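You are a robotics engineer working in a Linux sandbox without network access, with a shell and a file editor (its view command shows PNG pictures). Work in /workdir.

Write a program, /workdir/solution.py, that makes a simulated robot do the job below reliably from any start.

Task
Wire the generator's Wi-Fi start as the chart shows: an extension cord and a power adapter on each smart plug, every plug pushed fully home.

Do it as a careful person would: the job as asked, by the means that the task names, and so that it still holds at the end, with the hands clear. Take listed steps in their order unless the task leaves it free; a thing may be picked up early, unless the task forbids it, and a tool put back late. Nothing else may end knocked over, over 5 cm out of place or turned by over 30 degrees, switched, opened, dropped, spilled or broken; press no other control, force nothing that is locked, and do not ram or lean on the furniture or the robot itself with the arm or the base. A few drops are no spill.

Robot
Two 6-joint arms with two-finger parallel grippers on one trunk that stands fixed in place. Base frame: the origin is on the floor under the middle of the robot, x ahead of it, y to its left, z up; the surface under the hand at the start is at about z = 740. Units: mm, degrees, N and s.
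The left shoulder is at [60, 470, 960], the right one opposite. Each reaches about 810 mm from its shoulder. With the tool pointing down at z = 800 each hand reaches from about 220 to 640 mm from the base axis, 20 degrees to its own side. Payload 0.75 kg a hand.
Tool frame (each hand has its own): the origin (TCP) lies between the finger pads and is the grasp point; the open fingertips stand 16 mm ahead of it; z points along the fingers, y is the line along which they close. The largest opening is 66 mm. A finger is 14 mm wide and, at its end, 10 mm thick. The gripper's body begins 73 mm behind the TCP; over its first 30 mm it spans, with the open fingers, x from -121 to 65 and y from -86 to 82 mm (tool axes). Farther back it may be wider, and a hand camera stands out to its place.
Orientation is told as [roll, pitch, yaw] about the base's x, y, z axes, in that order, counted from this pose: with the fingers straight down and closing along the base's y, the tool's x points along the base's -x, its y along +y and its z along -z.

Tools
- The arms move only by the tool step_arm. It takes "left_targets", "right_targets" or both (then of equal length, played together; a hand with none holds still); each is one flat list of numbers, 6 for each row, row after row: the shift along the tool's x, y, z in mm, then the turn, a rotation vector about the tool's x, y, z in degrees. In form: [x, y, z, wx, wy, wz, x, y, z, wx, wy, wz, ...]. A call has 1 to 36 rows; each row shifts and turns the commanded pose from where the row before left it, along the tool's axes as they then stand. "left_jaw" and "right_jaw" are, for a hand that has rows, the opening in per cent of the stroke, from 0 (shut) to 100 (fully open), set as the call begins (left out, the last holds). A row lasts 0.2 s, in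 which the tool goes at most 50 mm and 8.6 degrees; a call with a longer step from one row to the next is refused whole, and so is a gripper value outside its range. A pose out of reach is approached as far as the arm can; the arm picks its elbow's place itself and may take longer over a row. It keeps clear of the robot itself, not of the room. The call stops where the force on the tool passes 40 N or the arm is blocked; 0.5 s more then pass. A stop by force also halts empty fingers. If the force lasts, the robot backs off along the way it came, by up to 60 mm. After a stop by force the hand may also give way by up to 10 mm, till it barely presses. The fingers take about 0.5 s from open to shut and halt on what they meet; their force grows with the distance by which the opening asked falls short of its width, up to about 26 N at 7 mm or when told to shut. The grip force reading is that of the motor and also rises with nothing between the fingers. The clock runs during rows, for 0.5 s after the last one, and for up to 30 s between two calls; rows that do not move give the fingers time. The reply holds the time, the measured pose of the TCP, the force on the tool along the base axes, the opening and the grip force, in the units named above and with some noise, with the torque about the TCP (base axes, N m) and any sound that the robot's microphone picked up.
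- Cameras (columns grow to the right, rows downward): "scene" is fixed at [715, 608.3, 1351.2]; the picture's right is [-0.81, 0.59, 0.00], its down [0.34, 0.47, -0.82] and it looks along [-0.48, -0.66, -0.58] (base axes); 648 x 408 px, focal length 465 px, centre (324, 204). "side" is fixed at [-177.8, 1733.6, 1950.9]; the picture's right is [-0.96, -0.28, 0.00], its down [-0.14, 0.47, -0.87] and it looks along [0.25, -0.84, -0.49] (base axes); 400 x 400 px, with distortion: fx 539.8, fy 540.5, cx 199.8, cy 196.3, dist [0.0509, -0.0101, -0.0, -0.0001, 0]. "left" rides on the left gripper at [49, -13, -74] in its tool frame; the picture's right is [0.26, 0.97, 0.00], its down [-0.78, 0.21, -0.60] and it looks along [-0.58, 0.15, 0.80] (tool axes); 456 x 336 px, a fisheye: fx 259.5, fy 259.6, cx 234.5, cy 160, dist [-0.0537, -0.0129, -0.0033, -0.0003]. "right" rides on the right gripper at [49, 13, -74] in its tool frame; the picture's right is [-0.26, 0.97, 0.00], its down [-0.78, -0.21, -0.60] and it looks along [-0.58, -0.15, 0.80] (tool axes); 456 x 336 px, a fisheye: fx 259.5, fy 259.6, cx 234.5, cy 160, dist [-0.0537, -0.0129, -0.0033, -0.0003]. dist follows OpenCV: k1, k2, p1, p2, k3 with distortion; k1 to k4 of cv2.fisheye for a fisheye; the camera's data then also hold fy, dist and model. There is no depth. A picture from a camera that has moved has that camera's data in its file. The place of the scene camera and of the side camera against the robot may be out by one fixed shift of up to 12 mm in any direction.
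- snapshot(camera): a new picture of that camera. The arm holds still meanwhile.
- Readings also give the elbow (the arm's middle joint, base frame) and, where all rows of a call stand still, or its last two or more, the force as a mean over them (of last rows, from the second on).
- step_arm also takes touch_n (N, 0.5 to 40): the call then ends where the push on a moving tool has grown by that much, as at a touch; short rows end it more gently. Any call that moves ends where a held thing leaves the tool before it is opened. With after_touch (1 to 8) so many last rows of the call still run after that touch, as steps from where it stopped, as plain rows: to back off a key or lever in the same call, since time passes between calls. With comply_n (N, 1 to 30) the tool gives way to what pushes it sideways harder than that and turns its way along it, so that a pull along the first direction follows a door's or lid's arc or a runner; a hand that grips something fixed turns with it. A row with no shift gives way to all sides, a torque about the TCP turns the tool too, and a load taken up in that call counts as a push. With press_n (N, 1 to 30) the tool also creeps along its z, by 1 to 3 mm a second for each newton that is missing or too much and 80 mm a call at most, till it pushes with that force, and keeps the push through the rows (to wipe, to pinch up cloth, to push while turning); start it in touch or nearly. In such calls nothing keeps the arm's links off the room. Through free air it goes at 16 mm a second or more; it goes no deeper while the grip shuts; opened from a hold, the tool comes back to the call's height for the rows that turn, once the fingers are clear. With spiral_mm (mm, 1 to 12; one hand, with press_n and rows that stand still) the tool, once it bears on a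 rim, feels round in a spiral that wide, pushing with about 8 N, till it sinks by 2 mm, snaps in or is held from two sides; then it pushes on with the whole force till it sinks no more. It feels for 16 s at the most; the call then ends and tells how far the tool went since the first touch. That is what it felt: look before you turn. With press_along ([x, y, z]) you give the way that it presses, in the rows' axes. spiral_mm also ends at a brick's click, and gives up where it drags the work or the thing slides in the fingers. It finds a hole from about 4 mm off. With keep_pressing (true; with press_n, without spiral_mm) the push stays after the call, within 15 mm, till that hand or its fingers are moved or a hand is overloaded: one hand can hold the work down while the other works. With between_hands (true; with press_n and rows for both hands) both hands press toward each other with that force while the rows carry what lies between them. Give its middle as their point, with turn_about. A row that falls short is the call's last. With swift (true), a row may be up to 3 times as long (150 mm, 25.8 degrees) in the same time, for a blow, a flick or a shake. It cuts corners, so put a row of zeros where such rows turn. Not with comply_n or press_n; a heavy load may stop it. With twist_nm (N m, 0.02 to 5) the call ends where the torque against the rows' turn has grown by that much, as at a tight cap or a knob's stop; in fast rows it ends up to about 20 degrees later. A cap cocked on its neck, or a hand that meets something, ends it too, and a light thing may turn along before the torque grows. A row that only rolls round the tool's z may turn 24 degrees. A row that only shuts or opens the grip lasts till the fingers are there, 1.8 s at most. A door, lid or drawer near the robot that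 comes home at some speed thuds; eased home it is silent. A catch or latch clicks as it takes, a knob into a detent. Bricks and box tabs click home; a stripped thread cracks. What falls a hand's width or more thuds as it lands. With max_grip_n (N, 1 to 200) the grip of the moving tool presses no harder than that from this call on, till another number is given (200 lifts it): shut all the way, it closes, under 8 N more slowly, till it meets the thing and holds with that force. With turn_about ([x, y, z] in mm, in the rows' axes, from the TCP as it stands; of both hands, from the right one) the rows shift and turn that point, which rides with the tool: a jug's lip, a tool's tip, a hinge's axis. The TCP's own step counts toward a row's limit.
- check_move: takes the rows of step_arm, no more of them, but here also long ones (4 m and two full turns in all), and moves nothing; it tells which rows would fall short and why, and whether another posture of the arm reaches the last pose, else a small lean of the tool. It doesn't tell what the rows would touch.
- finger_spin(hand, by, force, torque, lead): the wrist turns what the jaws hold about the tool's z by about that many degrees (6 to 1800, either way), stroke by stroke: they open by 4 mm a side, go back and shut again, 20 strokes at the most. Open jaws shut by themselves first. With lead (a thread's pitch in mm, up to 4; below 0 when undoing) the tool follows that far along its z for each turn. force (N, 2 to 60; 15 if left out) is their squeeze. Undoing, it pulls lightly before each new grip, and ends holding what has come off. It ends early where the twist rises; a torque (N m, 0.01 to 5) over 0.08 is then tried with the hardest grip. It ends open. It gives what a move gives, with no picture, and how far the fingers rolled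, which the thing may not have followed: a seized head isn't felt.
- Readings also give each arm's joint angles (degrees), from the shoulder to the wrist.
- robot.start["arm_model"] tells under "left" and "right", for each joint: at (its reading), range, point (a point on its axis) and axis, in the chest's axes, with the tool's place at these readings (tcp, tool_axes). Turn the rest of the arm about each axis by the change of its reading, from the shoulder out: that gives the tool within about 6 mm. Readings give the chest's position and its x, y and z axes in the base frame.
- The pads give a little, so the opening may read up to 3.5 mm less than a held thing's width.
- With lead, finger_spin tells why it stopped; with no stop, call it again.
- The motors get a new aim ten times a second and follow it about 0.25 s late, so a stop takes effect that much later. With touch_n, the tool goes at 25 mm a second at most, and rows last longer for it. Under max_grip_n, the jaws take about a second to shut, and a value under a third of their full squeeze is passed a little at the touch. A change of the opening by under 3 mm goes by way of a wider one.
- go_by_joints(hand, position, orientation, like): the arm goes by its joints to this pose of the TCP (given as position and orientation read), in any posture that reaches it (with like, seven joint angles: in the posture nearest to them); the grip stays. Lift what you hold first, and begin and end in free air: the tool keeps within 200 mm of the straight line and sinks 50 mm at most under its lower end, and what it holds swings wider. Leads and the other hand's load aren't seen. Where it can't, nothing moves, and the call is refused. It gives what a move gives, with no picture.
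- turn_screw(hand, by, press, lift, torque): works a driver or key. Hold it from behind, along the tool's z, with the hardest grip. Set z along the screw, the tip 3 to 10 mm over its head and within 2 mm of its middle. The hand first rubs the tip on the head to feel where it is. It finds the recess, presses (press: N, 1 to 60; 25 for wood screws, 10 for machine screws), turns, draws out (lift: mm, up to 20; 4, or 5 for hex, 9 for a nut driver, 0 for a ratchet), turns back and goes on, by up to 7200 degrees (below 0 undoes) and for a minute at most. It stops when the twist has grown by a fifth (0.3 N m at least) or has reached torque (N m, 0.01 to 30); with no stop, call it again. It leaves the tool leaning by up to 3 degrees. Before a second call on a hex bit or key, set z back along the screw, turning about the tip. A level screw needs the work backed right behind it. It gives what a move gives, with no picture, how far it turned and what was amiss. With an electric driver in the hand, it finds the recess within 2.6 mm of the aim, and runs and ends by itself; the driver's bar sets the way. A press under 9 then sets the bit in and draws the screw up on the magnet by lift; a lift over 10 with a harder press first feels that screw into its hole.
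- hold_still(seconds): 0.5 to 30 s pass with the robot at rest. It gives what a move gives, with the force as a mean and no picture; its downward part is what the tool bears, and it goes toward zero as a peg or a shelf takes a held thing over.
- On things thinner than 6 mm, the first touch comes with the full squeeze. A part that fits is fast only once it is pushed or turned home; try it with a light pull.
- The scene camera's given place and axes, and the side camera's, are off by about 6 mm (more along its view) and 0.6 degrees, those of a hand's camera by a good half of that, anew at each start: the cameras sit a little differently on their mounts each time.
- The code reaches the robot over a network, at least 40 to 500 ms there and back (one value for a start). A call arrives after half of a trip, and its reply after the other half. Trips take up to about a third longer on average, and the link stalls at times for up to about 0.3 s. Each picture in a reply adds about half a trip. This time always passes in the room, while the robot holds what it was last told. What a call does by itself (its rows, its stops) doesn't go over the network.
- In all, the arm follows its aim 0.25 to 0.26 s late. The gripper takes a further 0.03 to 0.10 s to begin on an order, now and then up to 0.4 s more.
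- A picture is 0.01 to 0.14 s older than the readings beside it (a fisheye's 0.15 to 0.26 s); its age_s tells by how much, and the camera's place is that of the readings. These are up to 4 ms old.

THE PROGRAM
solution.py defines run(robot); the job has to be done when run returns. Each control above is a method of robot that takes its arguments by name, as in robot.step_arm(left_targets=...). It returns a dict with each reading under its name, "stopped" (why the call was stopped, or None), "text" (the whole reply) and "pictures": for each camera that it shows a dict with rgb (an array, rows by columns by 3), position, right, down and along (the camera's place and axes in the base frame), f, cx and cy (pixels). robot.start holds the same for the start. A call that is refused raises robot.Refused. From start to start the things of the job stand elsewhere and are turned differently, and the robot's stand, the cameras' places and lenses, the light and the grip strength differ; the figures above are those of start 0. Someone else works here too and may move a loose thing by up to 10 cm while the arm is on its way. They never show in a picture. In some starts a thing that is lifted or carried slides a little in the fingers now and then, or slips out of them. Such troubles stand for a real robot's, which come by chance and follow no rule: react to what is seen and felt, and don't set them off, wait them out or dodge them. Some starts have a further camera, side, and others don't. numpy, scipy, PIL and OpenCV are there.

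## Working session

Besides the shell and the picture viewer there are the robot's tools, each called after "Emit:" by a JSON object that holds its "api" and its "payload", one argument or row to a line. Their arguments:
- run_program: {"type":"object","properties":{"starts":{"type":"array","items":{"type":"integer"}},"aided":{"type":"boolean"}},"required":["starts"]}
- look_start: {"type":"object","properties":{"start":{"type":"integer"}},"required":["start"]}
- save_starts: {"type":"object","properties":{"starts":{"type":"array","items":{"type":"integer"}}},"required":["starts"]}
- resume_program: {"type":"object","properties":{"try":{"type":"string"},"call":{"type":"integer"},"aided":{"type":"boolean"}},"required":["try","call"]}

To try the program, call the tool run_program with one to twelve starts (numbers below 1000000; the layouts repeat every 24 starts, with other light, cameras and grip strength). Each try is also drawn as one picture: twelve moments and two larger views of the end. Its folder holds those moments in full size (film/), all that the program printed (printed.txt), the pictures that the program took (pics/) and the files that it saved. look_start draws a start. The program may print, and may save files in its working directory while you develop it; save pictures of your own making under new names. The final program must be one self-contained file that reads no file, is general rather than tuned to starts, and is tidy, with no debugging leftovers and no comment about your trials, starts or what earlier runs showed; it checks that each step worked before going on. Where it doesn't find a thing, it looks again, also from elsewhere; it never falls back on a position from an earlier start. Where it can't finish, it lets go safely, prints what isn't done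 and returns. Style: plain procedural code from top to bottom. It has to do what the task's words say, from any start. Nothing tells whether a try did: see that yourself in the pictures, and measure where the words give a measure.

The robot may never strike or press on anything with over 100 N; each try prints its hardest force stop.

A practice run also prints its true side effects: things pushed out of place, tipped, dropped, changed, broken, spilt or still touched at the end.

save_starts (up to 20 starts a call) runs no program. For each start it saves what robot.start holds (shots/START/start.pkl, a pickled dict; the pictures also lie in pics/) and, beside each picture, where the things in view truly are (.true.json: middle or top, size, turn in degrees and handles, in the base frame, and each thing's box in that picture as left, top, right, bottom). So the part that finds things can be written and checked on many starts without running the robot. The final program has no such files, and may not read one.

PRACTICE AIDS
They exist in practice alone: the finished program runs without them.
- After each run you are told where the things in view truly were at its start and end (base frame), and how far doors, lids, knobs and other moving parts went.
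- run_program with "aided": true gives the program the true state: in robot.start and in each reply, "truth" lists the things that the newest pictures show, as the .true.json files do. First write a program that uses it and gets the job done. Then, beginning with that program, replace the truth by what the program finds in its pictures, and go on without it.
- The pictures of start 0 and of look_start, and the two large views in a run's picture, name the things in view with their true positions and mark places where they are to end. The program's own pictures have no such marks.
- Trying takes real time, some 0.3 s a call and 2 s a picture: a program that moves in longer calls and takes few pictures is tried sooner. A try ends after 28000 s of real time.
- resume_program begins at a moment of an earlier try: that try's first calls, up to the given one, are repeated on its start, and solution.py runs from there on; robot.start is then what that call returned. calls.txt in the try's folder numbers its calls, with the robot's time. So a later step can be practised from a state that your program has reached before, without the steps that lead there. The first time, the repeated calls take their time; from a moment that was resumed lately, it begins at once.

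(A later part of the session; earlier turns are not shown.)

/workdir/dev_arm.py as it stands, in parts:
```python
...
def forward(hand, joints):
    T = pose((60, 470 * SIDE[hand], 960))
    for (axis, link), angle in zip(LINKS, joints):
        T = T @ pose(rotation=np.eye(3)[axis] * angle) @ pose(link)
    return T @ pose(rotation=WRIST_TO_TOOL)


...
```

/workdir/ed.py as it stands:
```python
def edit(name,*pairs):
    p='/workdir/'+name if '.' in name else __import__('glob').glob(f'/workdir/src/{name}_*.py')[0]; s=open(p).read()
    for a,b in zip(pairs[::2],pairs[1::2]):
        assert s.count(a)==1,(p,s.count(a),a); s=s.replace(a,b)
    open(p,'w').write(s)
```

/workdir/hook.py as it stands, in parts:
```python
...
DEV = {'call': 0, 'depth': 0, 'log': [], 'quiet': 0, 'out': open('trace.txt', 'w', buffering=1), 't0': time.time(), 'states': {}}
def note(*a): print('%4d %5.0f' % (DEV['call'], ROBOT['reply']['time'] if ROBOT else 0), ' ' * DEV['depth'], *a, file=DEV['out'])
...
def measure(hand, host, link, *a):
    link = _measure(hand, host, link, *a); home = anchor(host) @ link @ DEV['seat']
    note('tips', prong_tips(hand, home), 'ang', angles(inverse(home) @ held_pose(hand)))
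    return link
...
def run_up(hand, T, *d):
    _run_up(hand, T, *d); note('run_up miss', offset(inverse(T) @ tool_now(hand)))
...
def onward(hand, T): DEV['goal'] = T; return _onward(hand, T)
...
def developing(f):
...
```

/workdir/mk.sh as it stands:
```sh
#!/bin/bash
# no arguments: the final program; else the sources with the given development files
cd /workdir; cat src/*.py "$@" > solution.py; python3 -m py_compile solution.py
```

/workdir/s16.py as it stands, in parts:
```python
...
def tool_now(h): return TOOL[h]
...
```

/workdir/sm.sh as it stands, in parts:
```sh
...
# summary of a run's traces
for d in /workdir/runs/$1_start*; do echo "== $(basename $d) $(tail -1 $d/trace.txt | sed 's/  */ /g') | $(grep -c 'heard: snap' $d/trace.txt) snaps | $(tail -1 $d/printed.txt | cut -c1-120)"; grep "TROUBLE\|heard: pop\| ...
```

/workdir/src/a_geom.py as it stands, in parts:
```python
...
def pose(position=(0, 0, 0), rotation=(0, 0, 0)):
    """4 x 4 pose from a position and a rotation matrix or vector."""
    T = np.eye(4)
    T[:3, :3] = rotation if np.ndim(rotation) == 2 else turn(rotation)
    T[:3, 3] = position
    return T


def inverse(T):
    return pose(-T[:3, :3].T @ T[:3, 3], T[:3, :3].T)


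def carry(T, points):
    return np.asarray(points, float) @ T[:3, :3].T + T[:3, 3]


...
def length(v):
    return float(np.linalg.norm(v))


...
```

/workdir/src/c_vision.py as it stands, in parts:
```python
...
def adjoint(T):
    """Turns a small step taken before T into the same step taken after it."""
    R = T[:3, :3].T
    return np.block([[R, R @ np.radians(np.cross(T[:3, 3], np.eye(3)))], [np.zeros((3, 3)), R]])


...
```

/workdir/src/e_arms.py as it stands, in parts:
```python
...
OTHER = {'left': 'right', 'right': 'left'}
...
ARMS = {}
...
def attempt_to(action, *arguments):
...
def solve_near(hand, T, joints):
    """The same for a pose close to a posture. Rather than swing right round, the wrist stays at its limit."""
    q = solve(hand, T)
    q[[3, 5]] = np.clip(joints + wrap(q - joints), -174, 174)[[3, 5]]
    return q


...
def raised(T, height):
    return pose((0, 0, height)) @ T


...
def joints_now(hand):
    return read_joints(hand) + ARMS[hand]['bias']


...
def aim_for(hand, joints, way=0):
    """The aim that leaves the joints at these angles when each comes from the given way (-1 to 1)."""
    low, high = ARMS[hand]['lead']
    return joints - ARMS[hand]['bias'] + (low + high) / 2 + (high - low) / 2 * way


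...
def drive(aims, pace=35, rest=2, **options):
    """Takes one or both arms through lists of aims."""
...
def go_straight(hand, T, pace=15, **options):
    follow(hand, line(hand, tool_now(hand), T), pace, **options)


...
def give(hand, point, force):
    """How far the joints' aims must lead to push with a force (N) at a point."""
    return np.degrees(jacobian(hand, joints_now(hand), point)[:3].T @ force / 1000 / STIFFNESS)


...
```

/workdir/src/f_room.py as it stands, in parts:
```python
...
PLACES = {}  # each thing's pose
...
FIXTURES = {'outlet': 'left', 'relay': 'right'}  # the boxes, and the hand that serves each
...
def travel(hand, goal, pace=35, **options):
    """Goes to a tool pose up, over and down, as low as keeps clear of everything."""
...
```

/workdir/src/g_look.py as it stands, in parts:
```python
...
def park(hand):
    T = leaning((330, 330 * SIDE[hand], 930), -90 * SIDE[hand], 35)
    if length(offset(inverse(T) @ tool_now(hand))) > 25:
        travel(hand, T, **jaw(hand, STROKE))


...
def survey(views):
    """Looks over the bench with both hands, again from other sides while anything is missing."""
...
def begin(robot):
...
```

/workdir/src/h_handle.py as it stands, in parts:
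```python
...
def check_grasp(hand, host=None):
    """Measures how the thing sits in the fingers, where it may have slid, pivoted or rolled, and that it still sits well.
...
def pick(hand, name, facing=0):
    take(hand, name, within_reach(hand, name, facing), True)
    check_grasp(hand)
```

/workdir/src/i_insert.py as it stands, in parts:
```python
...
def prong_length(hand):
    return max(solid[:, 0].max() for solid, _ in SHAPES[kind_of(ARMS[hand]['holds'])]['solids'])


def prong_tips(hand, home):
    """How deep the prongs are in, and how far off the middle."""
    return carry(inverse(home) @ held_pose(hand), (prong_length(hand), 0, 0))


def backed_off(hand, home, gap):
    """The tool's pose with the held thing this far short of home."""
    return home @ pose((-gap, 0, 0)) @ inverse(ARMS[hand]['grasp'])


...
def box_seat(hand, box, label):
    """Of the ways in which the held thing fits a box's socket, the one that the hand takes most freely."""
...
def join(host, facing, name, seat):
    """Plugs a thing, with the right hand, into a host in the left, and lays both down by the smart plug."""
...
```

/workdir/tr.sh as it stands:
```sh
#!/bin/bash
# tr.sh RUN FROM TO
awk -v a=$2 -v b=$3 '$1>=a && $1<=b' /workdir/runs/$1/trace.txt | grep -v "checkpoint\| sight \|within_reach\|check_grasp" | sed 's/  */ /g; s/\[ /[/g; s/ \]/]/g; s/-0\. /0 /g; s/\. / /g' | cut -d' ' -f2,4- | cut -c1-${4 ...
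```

```bash
cd /workdir && cat > e24.py <<'E'
from ed import edit
edit('c', '''def fit_pair(views, shapes, poses, priors, spreads):
    """Fits two shapes in one or two views. The poses are the second shape in the first one's axes, the first shape
    in the first view and, with two views, the second shape in the second view."""
    stiffness = np.diag(1 / np.square(np.ravel(spreads).astype(float)))
''', '''def firmness(spread, T=np.eye(4)):
    """How stiffly a pose is held whose spread (mm, degrees) is given in the axes T."""
    return adjoint(T).T @ np.diag(1 / np.square(spread)) @ adjoint(T)


def fit_pair(views, shapes, poses, priors, stiffness):
    """Fits two shapes in one or two views. The poses are the second shape in the first one's axes, the first shape
    in the first view and, with two views, the second shape in the second view."""
''')
edit('a', 'from scipy.optimize', 'from scipy.linalg import block_diag\nfrom scipy.optimize')
edit('i', '''    spreads = [(4, 3, 3, 1.5, 1.5, 1.5)] + [(1, 1, .3, .3, .3, .3) if host in FIXTURES else (1, 1, 1, 2, 2, 2)] * len(hands)
    poses, matches = max((fit_pair(views, shapes, [start] + priors[1:], priors, spreads) for start in starts),
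''', '''    slips = [firmness((1, 1, 1, 2, 2, 2))] * 2
    if host in FIXTURES:
        slips = [firmness((.3, .3, .3, .3, 2, .3), inverse(ARMS[hand]['grasp']) @ PIVOT)]
    stiffness = block_diag(firmness((4, 3, 3, 1.5, 1.5, 1.5)), *slips)
    poses, matches = max((fit_pair(views, shapes, [start] + priors[1:], priors, stiffness) for start in starts),
''', '''    starts = [pose((shift, 0, 0)) @ priors[0] for shift in ((0, -4, 4) if unsure else (0,))]
''', '''    shifts = [(0, 0, 0), *(4 * np.eye(3)), *(-4 * np.eye(3))]
    starts = [pose(shift) @ priors[0] for shift in (shifts if unsure else shifts[:1])]
''')
edit('h', '''CORDED_TWIST = 50''', '''PIVOT = pose((0, 0, 8))  # where the pads pinch, in the tool's axes
CORDED_TWIST = 50''', '''tool_now(hand) @ pose((0, 0, 8), (0, angle, 0)) @ pose((0, 0, -8)) @ arm['grasp']''',
 '''tool_now(hand) @ PIVOT @ pose(rotation=(0, angle, 0)) @ inverse(PIVOT) @ arm['grasp']''',
 '''carry(inverse(arm['grasp']), (0, 0, 8)) - usual''', '''(inverse(arm['grasp']) @ PIVOT)[:3, 3] - usual''')
E
python3 e24.py && cat > t5.py <<'E'
def slide(hand, home, spots, force, last):
    way, point, here = home[:3, 0], home[:3, 3], tool_now(hand)
    tips = prong_tips(hand, home)
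    path = [joints_now(hand)]
    for spot in spots:
        path.append(solve_near(hand, pose(home[:3, :3] @ (1, *(spot - tips[1:]))) @ here, path[-1]))
    aims = [aim_for(hand, q, np.clip((q - before) / .03, -1, 1)) + give(hand, point, force * way) for before, q in zip(path, path[1:])]
    q = path[-1]
    aims += [aim_for(hand, q, np.clip((solve_near(hand, pose(way) @ forward(hand, q), q) - q) / .03, -1, 1)) + give(hand, point, last * way)]
    drive({hand: [aim for aim in aims for _ in range(2)]}, pace=3)
def trials(name, box, label, plan):
    hand = FIXTURES[box]; host = box
    park(OTHER[hand]); pick(hand, name)
    seat = DEV['seat'] = box_seat(hand, box, label)
    travel(hand, backed_off(hand, PLACES[box] @ seat, 40), pace=25)
    check_grasp(hand, host); link = PLACES[box]
    go_straight(hand, backed_off(hand, link @ seat, prong_length(hand) + 9))
    link = measure(hand, host, link, True); n = 0
    for method, aside in plan:
        for k in range(3):
            home = link @ seat @ pose((0, *aside))
            run_up(hand, backed_off(hand, home, prong_length(hand) + 2.5), home[:3, 0], n); n += 1
            link = measure(hand, host, link); home = link @ seat
            depth, *start = prong_tips(hand, home)
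            if length(np.subtract(start, aside)) < 1.2: break
        aims = onward(hand, pose(home[:3, 0] * (2 - depth)) @ tool_now(hand))
        drive({hand: aims + [aims[-1] + give(hand, home[:3, 3], 5 * home[:3, 0])]}, pace=1.5)
        link = measure(hand, host, link); home = link @ seat; ends = [prong_tips(hand, home)]
        for k in range(4):
            if ends[-1][0] > 2.4: break
            p = ends[-1][1:] / length(ends[-1][1:])
            if method == 'T6': slide(hand, home, np.array([-3 * p, (0, 0)]), 6, 10)
            if method == 'T3': slide(hand, home, np.array([-2.5 * p, (0, 0)]), 3, 10)
            if method == 'X3': slide(hand, home, np.array([-2.5 * p, (0, 0), (0, 3), (0, -3), (0, 0)]), 3, 10)
            if method == 'R3': slide(hand, home, np.array([(r * np.cos(a), 1.3 * r * np.sin(a)) for a, r in zip(np.radians(np.arange(0, 721, 90)), np.linspace(2.5, 1, 9))] + [(0, 0)]), 3, 10)
            link = measure(hand, host, link); home = link @ seat; ends.append(prong_tips(hand, home))
        end = ends[-1]
        note('TRIAL', method, aside, 'IN' if end[0] > 2.4 else 'OUT', len(ends) - 1, *ends, 'lean %.0f' % np.degrees(np.arcsin(ARMS[hand]['grasp'][2, 0])))
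        for _ in range(4):
            go_straight(hand, pose(-(max(end[0], 0) + 6) * home[:3, 0]) @ tool_now(hand), pace=4)
            if end[0] < 3: break
            link = measure(hand, host, link); end = prong_tips(hand, link @ seat)
            if end[0] < 0: break
    go_straight(hand, raised(tool_now(hand), 30)); attempt_to(check_grasp, hand, host)
def run(robot):
    survey(begin(robot))
    offs = [(1.5, 0), (-2, 0), (0, 3), (0, -1.5), (1.5, 2.5), (-2, -1.5)]
    attempt_to(trials, 'green plug', 'outlet', 'START', [(m, o) for o in offs for m in ('T3', 'T6', 'X3', 'R3')])
run = developing(run)
E
./mk.sh hook.py t5.py
```

```text
(no output)
```

Emit:
{"api": "run_program", "payload": {
  "starts": [116,117,119,98]
}}

```text
start 116: the program ran to its end; ended at 91 s after 32 calls; force stops 0; side effects: rig green cord plug is still touched; picture: runs/040_start116/film.png
truly, at the start (base frame, mm): short orange extension cord middle [576.0, 248.0, 785.0]; short orange cord socket middle [471.0, 150.0, 749.0], turned 160.0 degrees; short orange cord plug middle [524.0, 120.0, 750.0], turned 156.0 degrees; short green extension cord middle [409.0, 334.0, 745.0]; short green cord socket middle [316.0, 213.0, 750.0], turned 153.0 degrees; short green cord plug middle [366.0, 179.0, 750.0], turned 153.0 degrees; adapter lead middle [508.0, -420.0, 743.0]; power adapter middle [439.0, -259.0, 755.0], turned 13.0 degrees; barrel plug middle [501.0, -243.0, 746.0], turned 13.0 degrees; adapter lead middle [370.0, -358.0, 743.0]; power adapter middle [334.0, -210.0, 755.0], turned 30.0 degrees; barrel plug middle [388.0, -176.0, 746.0], turned 30.0 degrees; green taped smart plug middle [453.0, 6.0, 755.0], turned -177.0 degrees; red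 taped smart plug middle [534.0, -9.0, 755.0], turned 179.0 degrees
truly, at the end (base frame, mm): short orange extension cord middle [577.0, 247.0, 785.0]; short orange cord socket middle [471.0, 150.0, 749.0], turned 160.0 degrees; short orange cord plug middle [524.0, 120.0, 750.0], turned 156.0 degrees; short green extension cord middle [642.0, 310.0, 939.0]; short green cord socket middle [604.0, 330.0, 769.0], turned 84.0 degrees; short green cord plug middle [594.0, 218.0, 830.0], turned 90.0 degrees; adapter lead middle [508.0, -420.0, 743.0]; power adapter middle [439.0, -259.0, 755.0], turned 13.0 degrees; barrel plug middle [501.0, -243.0, 746.0], turned 13.0 degrees; adapter lead middle [370.0, -358.0, 743.0]; power adapter middle [334.0, -210.0, 755.0], turned 30.0 degrees; barrel plug middle [388.0, -176.0, 746.0], turned 30.0 degrees; red taped smart plug middle [534.0, -9.0, 755.0], turned 179.0 degrees; green taped smart plug middle [453.0, 6.0, 755.0], turned -177.0 degrees; wiring chart middle [792.0, -9.0, 873.0], turned -82.0 degrees
Trouble: the green plug has shifted in the fingers.

start 117: the program ran to its end; ended at 935 s after 368 calls; force stops 0; side effects: rig green cord plug is still touched; picture: runs/040_start117/film.png
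truly, at the start (base frame, mm): short orange extension cord middle [601.0, 199.0, 793.0]; short orange cord socket middle [507.0, 101.0, 750.0], turned 149.0 degrees; short orange cord plug middle [553.0, 59.0, 750.0], turned 144.0 degrees; short green extension cord middle [343.0, 278.0, 745.0]; short green cord socket middle [322.0, 127.0, 750.0], turned -177.0 degrees; short green cord plug middle [382.0, 122.0, 750.0], turned -177.0 degrees; adapter lead middle [417.0, -308.0, 743.0]; power adapter middle [461.0, -138.0, 755.0], turned -26.0 degrees; barrel plug middle [520.0, -164.0, 746.0], turned -26.0 degrees; adapter lead middle [374.0, -441.0, 743.0]; power adapter middle [320.0, -274.0, 755.0], turned 5.0 degrees; barrel plug middle [382.0, -268.0, 746.0], turned -6.0 degrees; green taped smart plug middle [454.0, 3.0, 755.0], turned -168.0 degrees; red taped smart plug middle [576.0, -35.0, 755.0], turned 156.0 degrees
truly, at the end (base frame, mm): short orange extension cord middle [601.0, 199.0, 793.0]; short orange cord socket middle [507.0, 101.0, 750.0], turned 149.0 degrees; short orange cord plug middle [553.0, 59.0, 750.0], turned 144.0 degrees; short green extension cord middle [570.0, 262.0, 945.0]; short green cord socket middle [542.0, 275.0, 767.0], turned 93.0 degrees; short green cord plug middle [595.0, 174.0, 838.0], turned 91.0 degrees; adapter lead middle [417.0, -308.0, 743.0]; power adapter middle [461.0, -138.0, 755.0], turned -26.0 degrees; barrel plug middle [520.0, -164.0, 746.0], turned -26.0 degrees; adapter lead middle [374.0, -441.0, 743.0]; power adapter middle [320.0, -274.0, 755.0], turned 5.0 degrees; barrel plug middle [382.0, -268.0, 746.0], turned -6.0 degrees; red taped smart plug middle [576.0, -35.0, 755.0],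 turned 156.0 degrees; green taped smart plug middle [454.0, 3.0, 755.0], turned -168.0 degrees; wiring chart middle [798.0, -11.0, 873.0], turned -95.0 degrees
Trouble: the green plug has shifted in the fingers.

start 119: the program ran to its end; ended at 667 s after 270 calls; force stops 0; side effects: rig green cord plug is still touched; picture: runs/040_start119/film.png
truly, at the start (base frame, mm): short orange extension cord middle [478.0, 250.0, 744.0]; short orange cord socket middle [444.0, 121.0, 750.0], turned 153.0 degrees; short orange cord plug middle [494.0, 87.0, 750.0], turned 154.0 degrees; short green extension cord middle [275.0, 276.0, 745.0]; short green cord socket middle [275.0, 124.0, 750.0], turned -168.0 degrees; short green cord plug middle [336.0, 128.0, 750.0], turned -169.0 degrees; adapter lead middle [434.0, -317.0, 743.0]; power adapter middle [432.0, -140.0, 755.0], turned -10.0 degrees; barrel plug middle [495.0, -151.0, 746.0], turned -9.0 degrees; adapter lead middle [418.0, -353.0, 744.0]; power adapter middle [305.0, -219.0, 755.0], turned 30.0 degrees; barrel plug middle [360.0, -185.0, 746.0], turned 28.0 degrees; green taped smart plug middle [386.0, -26.0, 755.0], turned -142.0 degrees; red taped smart plug middle [522.0, -14.0, 755.0], turned 175.0 degrees; wiring chart middle [709.0, 23.0, 873.0], turned -102.0 degrees
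truly, at the end (base frame, mm): short orange extension cord middle [478.0, 250.0, 744.0]; short orange cord socket middle [444.0, 121.0, 750.0], turned 153.0 degrees; short orange cord plug middle [494.0, 87.0, 750.0], turned 154.0 degrees; short green extension cord middle [503.0, 311.0, 940.0]; short green cord socket middle [438.0, 294.0, 770.0], turned 103.0 degrees; short green cord plug middle [545.0, 218.0, 844.0], turned 91.0 degrees; adapter lead middle [434.0, -317.0, 743.0]; power adapter middle [432.0, -140.0, 755.0], turned -10.0 degrees; barrel plug middle [495.0, -151.0, 746.0], turned -9.0 degrees; adapter lead middle [418.0, -353.0, 744.0]; power adapter middle [305.0, -219.0, 755.0], turned 30.0 degrees; barrel plug middle [360.0, -185.0, 746.0], turned 28.0 degrees; wiring chart middle [709.0, 23.0, 873.0], turned -102.0 degrees; red taped smart plug middle [522.0, -14.0, 755.0], turned 175.0 degrees; green taped smart plug middle [386.0, -26.0, 755.0], turned -142.0 degrees
Trouble: the green plug has shifted in the fingers.

start 98: the program ran to its end; ended at 868 s after 336 calls; force stops 0; side effects: rig green cord plug is still touched; picture: runs/040_start98/film.png
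truly, at the start (base frame, mm): short orange extension cord middle [518.0, 210.0, 744.0]; short orange cord socket middle [453.0, 93.0, 750.0], turned 140.0 degrees; short orange cord plug middle [494.0, 49.0, 750.0], turned 140.0 degrees; short green extension cord middle [289.0, 232.0, 745.0]; short green cord socket middle [294.0, 80.0, 750.0], turned -167.0 degrees; short green cord plug middle [355.0, 86.0, 750.0], turned -167.0 degrees; adapter lead middle [451.0, -388.0, 743.0]; power adapter middle [461.0, -213.0, 755.0], turned -14.0 degrees; barrel plug middle [524.0, -226.0, 746.0], turned -14.0 degrees; adapter lead middle [315.0, -476.0, 743.0]; power adapter middle [320.0, -301.0, 755.0], turned -12.0 degrees; barrel plug middle [383.0, -312.0, 746.0], turned -12.0 degrees; green taped smart plug middle [410.0, -43.0, 755.0], turned -164.0 degrees; red taped smart plug middle [530.0, -61.0, 755.0], turned -170.0 degrees
truly, at the end (base frame, mm): short orange extension cord middle [519.0, 210.0, 744.0]; short orange cord socket middle [453.0, 93.0, 750.0], turned 140.0 degrees; short orange cord plug middle [494.0, 49.0, 750.0], turned 140.0 degrees; short green extension cord middle [543.0, 251.0, 940.0]; short green cord socket middle [484.0, 234.0, 770.0], turned 100.0 degrees; short green cord plug middle [596.0, 169.0, 835.0], turned 91.0 degrees; adapter lead middle [451.0, -388.0, 743.0]; power adapter middle [461.0, -213.0, 755.0], turned -14.0 degrees; barrel plug middle [524.0, -226.0, 746.0], turned -14.0 degrees; adapter lead middle [315.0, -476.0, 743.0]; power adapter middle [320.0, -301.0, 755.0], turned -12.0 degrees; barrel plug middle [383.0, -312.0, 746.0], turned -12.0 degrees; red taped smart plug middle [530.0, -61.0, 755.0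], turned -170.0 degrees; green taped smart plug middle [410.0, -43.0, 755.0], turned -164.0 degrees; wiring chart middle [747.0, -88.0, 873.0], turned -75.0 degrees
Trouble: the green plug has shifted in the fingers.
```

```bash
cd /workdir; for s in 117 119 98; do echo == $s; grep -h "TRIAL\|pads" runs/040_start$s/trace.txt | sed 's/  */ /g; s/\[ /[/g; s/ \]/]/g' | cut -d' ' -f5- | cut -c1-150; done; ./tr.sh 040_start116 15 40
```

```text
== 117
[-14.2 0. 2.] lean 32
[-14.1 -0. 2.1] lean 32
T3 (1.5, 0) IN 1 [0.4 0.6 -1.] [4.5 -0.7 0.6] lean 31
T6 (1.5, 0) IN 1 [1.2 0.3 -0.4] [4.9 -0.4 1.1] lean 32
X3 (1.5, 0) OUT 4 [-0.2 7.7 -1.3] [-0.2 2. 0.2] [-0.3 2.5 -0.1] [-0.3 2.5 0.5] [-0.3 2.6 0.9] lean 34
R3 (1.5, 0) IN 1 [-0.2 2.5 -1.6] [3.1 0.2 0.3] lean 34
T3 (-2, 0) IN 2 [-0.1 -1.9 -1.1] [0.6 0.6 0.7] [3.5 0.4 2.1] lean 38
T6 (-2, 0) IN 1 [-0.2 -0.8 -1.2] [3.6 0.4 1.7] lean 39
X3 (-2, 0) OUT 4 [0.1 -0.9 -2.2] [0.5 0.7 0.2] [0.5 1. 0.2] [0.4 1.5 0.2] [0.2 1.7 -0.9] lean 43
R3 (-2, 0) OUT 4 [-0.2 -0.8 -3.3] [0.1 1.5 -1.1] [0.2 1.2 -1.2] [0.1 1.3 -1.7] [0.3 1. -1.1] lean 44
T3 (0, 3) OUT 4 [-0.1 -0.4 -0.2] [0.4 0.8 -0.1] [0.4 0.7 -0.6] [0.5 0.9 0.1] [0.5 0.7 -0.7] lean 45
T6 (0, 3) OUT 4 [-0.2 -0.6 1.1] [0.4 0.8 -0.4] [0.6 0.7 0.2] [0.4 0.3 -1.1] [0.6 0.8 -0.] lean 47
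X3 (0, 3) OUT 4 [0.6 0.3 0.6] [0.5 0.4 0.4] [0.6 0.3 0.1] [0.6 0.5 0.1] [0.6 0.5 0.2] lean 49
R3 (0, 3) IN 1 [0.4 -0.1 2.] [4. 0.4 1.5] lean 50
T3 (0, -1.5) IN 1 [0.1 0.4 -1.6] [3.9 0.4 1.2] lean 51
T6 (0, -1.5) IN 1 [0.1 0.2 -2.2] [4.5 0.4 1.4] lean 52
X3 (0, -1.5) IN 1 [0.1 -0. -1.8] [4.7 0.4 1.4] lean 53
R3 (0, -1.5) IN 1 [0.2 0.9 -1.6] [4.3 0.3 1.2] lean 54
T3 (1.5, 2.5) IN 1 [-0.1 1.1 2.5] [4.5 0.4 1.4] lean 56
T6 (1.5, 2.5) IN 1 [-0.1 1.8 1.8] [4. 0.4 1.4] lean 57
X3 (1.5, 2.5) IN 0 [2.9 0.2 1.2] lean 58
R3 (1.5, 2.5) IN 0 [3.8 0.3 1.1] lean 58
T3 (-2, -1.5) IN 1 [-0.1 -2.3 -3.] [4.7 0.3 0.8] lean 59
T6 (-2, -1.5) IN 4 [-0.1 -2.8 -2.1] [-0.1 -2.4 -1.5] [-0.1 -2. 0.1] [-0. -1.6 0.3] [3.8 0.1 0.4] lean 60
X3 (-2, -1.5) IN 2 [-0. -1.5 -1.7] [1.5 -0. 0.6] [4.3 0.1 0.5] lean 60
R3 (-2, -1.5) IN 1 [-0.1 -1.9 -1.1] [4.2 0.1 0.3] lean 61
== 119
[-15.3 0. 1.1] lean 35
[-15.3 -0. 1.2] lean 35
T3 (1.5, 0) IN 1 [-0.1 2.7 -1.2] [4.4 0.2 -0.3] lean 35
T6 (1.5, 0) IN 1 [-0.1 3.3 -2.4] [4. 0.2 0.3] lean 37
X3 (1.5, 0) IN 1 [-0.2 2.2 -1.9] [3.8 0.2 0.6] lean 39
R3 (1.5, 0) IN 1 [-0.2 2.9 -2.4] [4.9 0.2 0.4] lean 41
T3 (-2, 0) IN 1 [-0. -1.2 -2.] [4.9 0.1 0.2] lean 42
T6 (-2, 0) IN 1 [0.2 -0.2 -1.5] [5.3 0.2 0.9] lean 44
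X3 (-2, 0) IN 1 [-0.1 -1.3 -0.3] [3.9 0.2 1.5] lean 47
R3 (-2, 0) IN 2 [-0.1 -2.2 -0.7] [-0.1 -1.1 0.3] [4.4 0.2 1.2] lean 49
T3 (0, 3) IN 1 [0.4 -0.1 1.5] [4.7 0.1 1.] lean 50
T6 (0, 3) IN 1 [-0.1 -0.8 2.5] [5.1 0.1 1.1] lean 52
X3 (0, 3) IN 1 [-0. -0.8 2.3] [4.3 0.1 0.8] lean 53
R3 (0, 3) IN 1 [-0. -0.3 1.9] [4.3 0.1 0.7] lean 55
T3 (0, -1.5) IN 1 [0.2 0.1 -1.2] [4.7 0.1 0.8] lean 55
T6 (0, -1.5) IN 1 [0.2 0. -1.8] [4.2 0.2 0.8] lean 57
X3 (0, -1.5) IN 1 [0.2 -0.5 -1.2] [4. 0.2 0.9] lean 58
R3 (0, -1.5) IN 1 [0.1 -0.1 -1.6] [3.3 0.2 0.9] lean 59
T3 (1.5, 2.5) IN 2 [0. 1.9 0.9] [0.1 1.8 -0.3] [4. 0.1 0.6] lean 60
T6 (1.5, 2.5) IN 1 [-0.1 1.4 2.3] [3.9 0.2 0.6] lean 62
X3 (1.5, 2.5) IN 1 [-0.2 1.8 1.7] [4.6 0.1 0.6] lean 62
R3 (1.5, 2.5) IN 1 [-0.1 1.9 2.3] [3.7 0.2 0.5] lean 63
T3 (-2, -1.5) IN 1 [-0. -1.3 -1.4] [4.9 0.1 0.4] lean 64
T6 (-2, -1.5) IN 2 [-0.1 -1. -2.7] [-0.2 -0.6 1.6] [5.2 0.1 0.3] lean 64
X3 (-2, -1.5) IN 1 [-0. -1.1 -1.8] [4.3 0.1 0.3] lean 64
R3 (-2, -1.5) IN 1 [-0.1 -1. -1.8] [4. 0.1 0.3] lean 64
== 98
[-13.1 0.1 3.1] lean 36
[-13.1 -0.1 2.8] lean 36
T3 (1.5, 0) IN 0 [2.8 0.4 -0.3] lean 35
T6 (1.5, 0) IN 0 [3. 0.4 0.2] lean 35
X3 (1.5, 0) IN 1 [-0.2 3. -1.8] [3.7 0.4 0.8] lean 37
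R3 (1.5, 0) IN 1 [-0.1 1.6 -2.3] [4.8 0.7 2.9] lean 40
T3 (-2, 0) IN 1 [-0.3 -0.2 -2.2] [4.8 0.9 3.3] lean 43
T6 (-2, 0) OUT 4 [-0.3 -2.2 -2.2] [-0.2 -1.2 -2.] [-0.3 -0.7 0.2] [0.5 0.7 1.5] [0.5 1. 0.8] lean 44
X3 (-2, 0) IN 3 [-0.4 -1.6 -2.5] [0.3 0.7 0.4] [0.4 1. 0.7] [4.8 0.8 2.7] lean 45
R3 (-2, 0) OUT 4 [-0.3 -1. -1.2] [0.3 0.9 1.4] [0.5 1. 1.6] [0.4 1.1 0.8] [0.8 1.1 2.8] lean 47
T3 (0, 3) IN 1 [-0.4 -0.5 4.5] [4.5 0.9 3.8] lean 48
T6 (0, 3) IN 0 [2.5 0.8 3.6] lean 49
X3 (0, 3) IN 0 [3.3 0.9 3.1] lean 50
R3 (0, 3) IN 0 [3.2 0.7 2.8] lean 50
T3 (0, -1.5) OUT 4 [-0.2 1.4 -2.] [0.1 0.7 0.3] [0. 0.7 -0.7] [0.1 0.7 0.5] [0.2 1. 0.1] lean 51
T6 (0, -1.5) IN 3 [-0.2 1.3 -1.2] [-0.1 0.3 0.4] [-0.1 0.2 -0.8] [4.7 0.6 1.9] lean 52
X3 (0, -1.5) OUT 4 [-0.3 0.3 -2.6] [-0.2 0.5 -2.3] [-0.2 0.4 -3.5] [-0.3 0.6 -4.6] [-0.4 1.5 -6.1] lean 53
R3 (0, -1.5) OUT 4 [-0.3 1.6 -4.7] [-0.1 0.9 -2.7] [-0. 0.8 -1.7] [-0.1 0.1 -2.8] [-0.1 -0. -2.5] lean 54
T3 (1.5, 2.5) IN 2 [-0.3 2.5 0.9] [-0.1 0.9 -1.4] [4.4 0.4 1.2] lean 54
T6 (1.5, 2.5) IN 3 [-0.4 2.7 1.6] [-0.3 2.8 -0.] [-0.3 2.2 -1.] [5. 0.4 0.8] lean 55
X3 (1.5, 2.5) IN 2 [-0.3 2.7 1.5] [-0.1 0.5 -2.4] [4.7 0.4 0.8] lean 55
R3 (1.5, 2.5) IN 2 [-0.2 2.8 2.1] [-0.1 0.3 -1.5] [4.3 0.3 0.6] lean 56
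T3 (-2, -1.5) IN 2 [-0.2 -1.5 -0.9] [-0.2 -1.1 -0.7] [3.4 0.3 0.6] lean 56
T6 (-2, -1.5) IN 2 [-0.2 -1.3 -1.6] [-0.1 -0.8 -1.2] [4.5 0.4 0.4] lean 56
X3 (-2, -1.5) IN 2 [-0.2 -1.7 -1.6] [-0.1 0.6 -1.8] [5.9 0.3 0.3] lean 56
R3 (-2, -1.5) IN 1 [-0.2 -0.8 -1.1] [4.1 0.2 0.4] lean 57
17 park right
18 True {'near': np.float64(261.0), 'left': np.float64(540.0)} [0.5 -0.3 -0.1 -2.8 -2.2 -3.6] [-1.5 -0.1 0 1.8 0.6 -1.6] chart [699 -33 740.]/8 green 
18 park right
18 pick left green plug
18 find left green plug
18 glance left green plug [369.4 169.8 750.5] 0 200
20 take left green plug G((-14, 0) f0 s0 t32) True
22 fit m0.92 sh1.00 d [-0.2 0.3 0.9 -1 -0.3 0.1]
23 run_up miss [3 -0.2 -2 0 0.6 0.2]
24 fit m0.89 sh1.00 d [-0.2 0.2 0.8 0.8 -0.5 0.1]
25 run_up miss [-0.2 -1.4 -0.6 0.4 0 0.1]
26 fit m0.88 sh1.00 d [0.2 0.1 0.8 -0.4 0.1 -0.1]
27 before shutting: miss (base) [1.1 0.1 -0.2] F [-3.2 1.4 1.2]
29 opening 25.8
30 fit m0.62 sh0.78 d [0.1 -0.4 0.7 -1 -2.3 -0.9]
30 fit m0.71 sh0.78 d [0.3 -0.4 0.8 -1.1 -2.8 -0.8]
30 fit m0.78 sh0.79 d [0.4 -0.2 1 -0.8 -2.4 -0.5]
30 fit m0.85 sh0.78 d [0.5 -0.1 1.5 -0.4 -2.4 -0.2]
30 fit m0.85 sh0.78 d [0.5 0 1.3 -0.2 -0.5 -0.]
30 fit m0.86 sh0.78 d [0.5 0.1 0.9 -0.1 1.6 0.1]
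30 fit m0.81 sh0.79 d [0.7 0.2 1 0.2 2.7 0.3]
30 fit m0.72 sh0.79 d [1 0.4 1.3 0.4 3.3 0.5]
30 fit m0.56 sh0.79 d [1.3 0.5 1.7 0.3 1.1 0.7]
30 pads [-15.8 0 0.6] lean 31
32 fit m0.50 sh0.78 d [0.7 0 0.9 0.1 -0.5 -0.6]
32 fit m0.54 sh0.79 d [0.9 0 1 0 -0.6 -0.5]
32 fit m0.60 sh0.78 d [-0.8 -0.2 -2.5 -0.4 -1.4 0.1]
32 fit m0.65 sh0.78 d [-0.7 -0.1 -2.2 -0.2 -1.1 0.1]
32 fit m0.69 sh0.78 d [-0.4 0 -1.1 -0.3 -2.1 0.1]
32 fit m0.74 sh0.79 d [-0.2 0.1 -0.2 -0.2 -1.9 0.3]
32 fit m0.75 sh0.79 d [-0.1 0.1 -0.3 0.2 -0.1 0.4]
32 fit m0.74 sh0.79 d [0 0.2 -0.5 0.6 1.9 0.4]
32 fit m0.73 sh0.78 d [-0.2 0.2 -1.2 0.7 3.8 0.5]
32 fit m0.66 sh0.78 d [-0.6 0 -1.1 0 -0.8 0.2]
32 TROUBLE the green plug has shifted in the fingers
32 end: real 129 s, cpu 23 s, mem 251
```

```bash
cd /workdir && python3 - <<'E'
import glob,re,numpy as np,collections
R=collections.defaultdict(list)
for d in sorted(glob.glob('runs/03[5678]_start*')):
    cur=None
    for line in open(d+'/trace.txt'):
        w=line.split()
        if len(w)<3: continue
        if w[2]=='plug_into_box': cur={'name':w[4],'v':[]}; R[w[4]].append(cur)
        elif w[2]=='join': cur=None
        elif cur is None: continue
        elif w[2]=='take' and 'True' in line: cur['v']=[re.findall(r' t(\d+)',line)[0]]
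        elif w[2]=='pads': cur['v'].append(w[-1])
        elif w[2]=='TROUBLE': cur['v'].append('T:'+'_'.join(w[6:9]))
for k,v in R.items(): print(k,' | '.join(' '.join(c['v']) for c in v))
E
```

```text
barrel 35 35 35 | 32 32 32 | 32 32 32 | 35 36 36 | 35 35 35 | 35 35 35 | 35 35 35 | 35 35 35 | 35 35 35 | 35 35 35 | 35 35 35 | 35 35 35 | 35 35 35 | 35 35 35 | 35 35 34 | 35 35 35 | 35 35 35 | 29 29 29 | 35 35 35 | 35 35 35 | 35 35 35 | 35 35 35 | 35 35 35 | 35 35 35 | 35 35 35 | 35 35 35 | 35 35 35 | 32 32 32 | 29 29 29 | 32 33 33 | 35 35 35 | 35 35 35 | 35 35 35 | 32 32 32 | 29 30 30 T:is_not_seen | 29 30 30 | 35 35 35 | 35 35 35 | 35 35 35 | 35 35 35 | 35 35 34 | 35 35 T:has_shifted_in | 32 32 32 | 35 T:has_shifted_in | 35 T:has_shifted_in | 35 T:has_shifted_in | 43 T:is_not_where | 39 T:has_shifted_in | 35 35 35 | 35 35 35 | 32 32 32 | 32 32 32 | 35 35 35 | 35 35 35 | 29 30 30 | 39 39 39 | 35 35 35 | 35 35 35 | 35 35 35 T:does_not_enter T:5_(right_hand): | 32 32 32 T:is_not_seen | 35 35 35 | 35 35 35 | 35 35 35
plug 35 35 35 | 35 34 34 | 35 35 35 | 35 35 35 | 29 30 29 T:does_not_enter | 35 35 35 | 29 29 29 | 35 35 35 | 35 35 33 T:does_not_enter | 35 36 36 | 35 35 35 | 35 35 34 | 35 36 35 | 39 39 39 | 35 35 35 | 35 35 35 | 35 35 35 | 35 35 35 | 32 32 32 | 29 29 29 T:has_shifted_in T:has_come_out | 35 36 35 | T:is_not_where | 35 T:the_way_at | 35 T:the_way_at | 35 T:the_way_at | 35 T:the_way_at | 35 35 35 | 35 34 34 | 35 35 35 | 35 34 34 | 35 36 34 | 32 30 30 | 35 35 35 | T:is_nowhere_to | T:is_nowhere_to | T:is_nowhere_to | T:is_nowhere_to | T:is_nowhere_to | T:is_nowhere_to | T:is_nowhere_to | T:is_nowhere_to | T:is_nowhere_to | T:is_nowhere_to | T:is_nowhere_to | T:is_nowhere_to | T:is_nowhere_to | T:is_nowhere_to | T:is_nowhere_to | T:is_nowhere_to | T:is_nowhere_to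 | T:is_nowhere_to | 35 35 35 | T:1_(left_hand): | 35 35 35 | T:is_out_of | 43 43 43 | T:is_out_of | T:the_way_at | T:the_way_at | 32 31 31 | 35 37 36 | T:6_(left_hand): | T:1_(left_hand): | T:1_(left_hand): | T:1_(left_hand): | T:the_way_at | 35 35 35 | 35 35 32 | 35 36 31 | 35 36 35 | 35 35 35 | 35 35 35 | 35 38 37 | 32 32 28 | 35 T:is_not_seen | 35 33 33 | T:8_(left_hand): | 39 36 36 | 39 39 39 | T:the_way_at | 35 35 35 | 32 32 32 | 35 T:is_not_where | 35 T:is_not_where | 35 T:is_not_where | 43 T:is_not_where | 35 T:is_not_where | 35 T:is_not_where | T:is_not_where | 35 T:the_way_at | 43 42 42 | 39 39 39 T:does_not_enter | T:17_(left_hand): | T:is_not_where | T:plug_is_not T:5_(left_hand): | 32 30 T:has_shifted_in | T:is_nowhere_to T:is_not_where | 35 33 33 T:does_not_enter | T:is_not_where | T:is_nowhere_to | T:is_nowhere_to | T:is_nowhere_to | T:is_nowhere_to | T:is_nowhere_to | T:is_nowhere_to | T:is_nowhere_to | 35 34 35 T:is_not_seen | 35 T:the_way_at | 29 T:the_way_at | T:is_not_where | T:is_not_where | 35 35 T:is_not_seen T:room_for_the | 32 32 32 39 T:has_come_out 32 | 35 36 36 | 35 35 35 | 35 36 36 | 35 35 31
```

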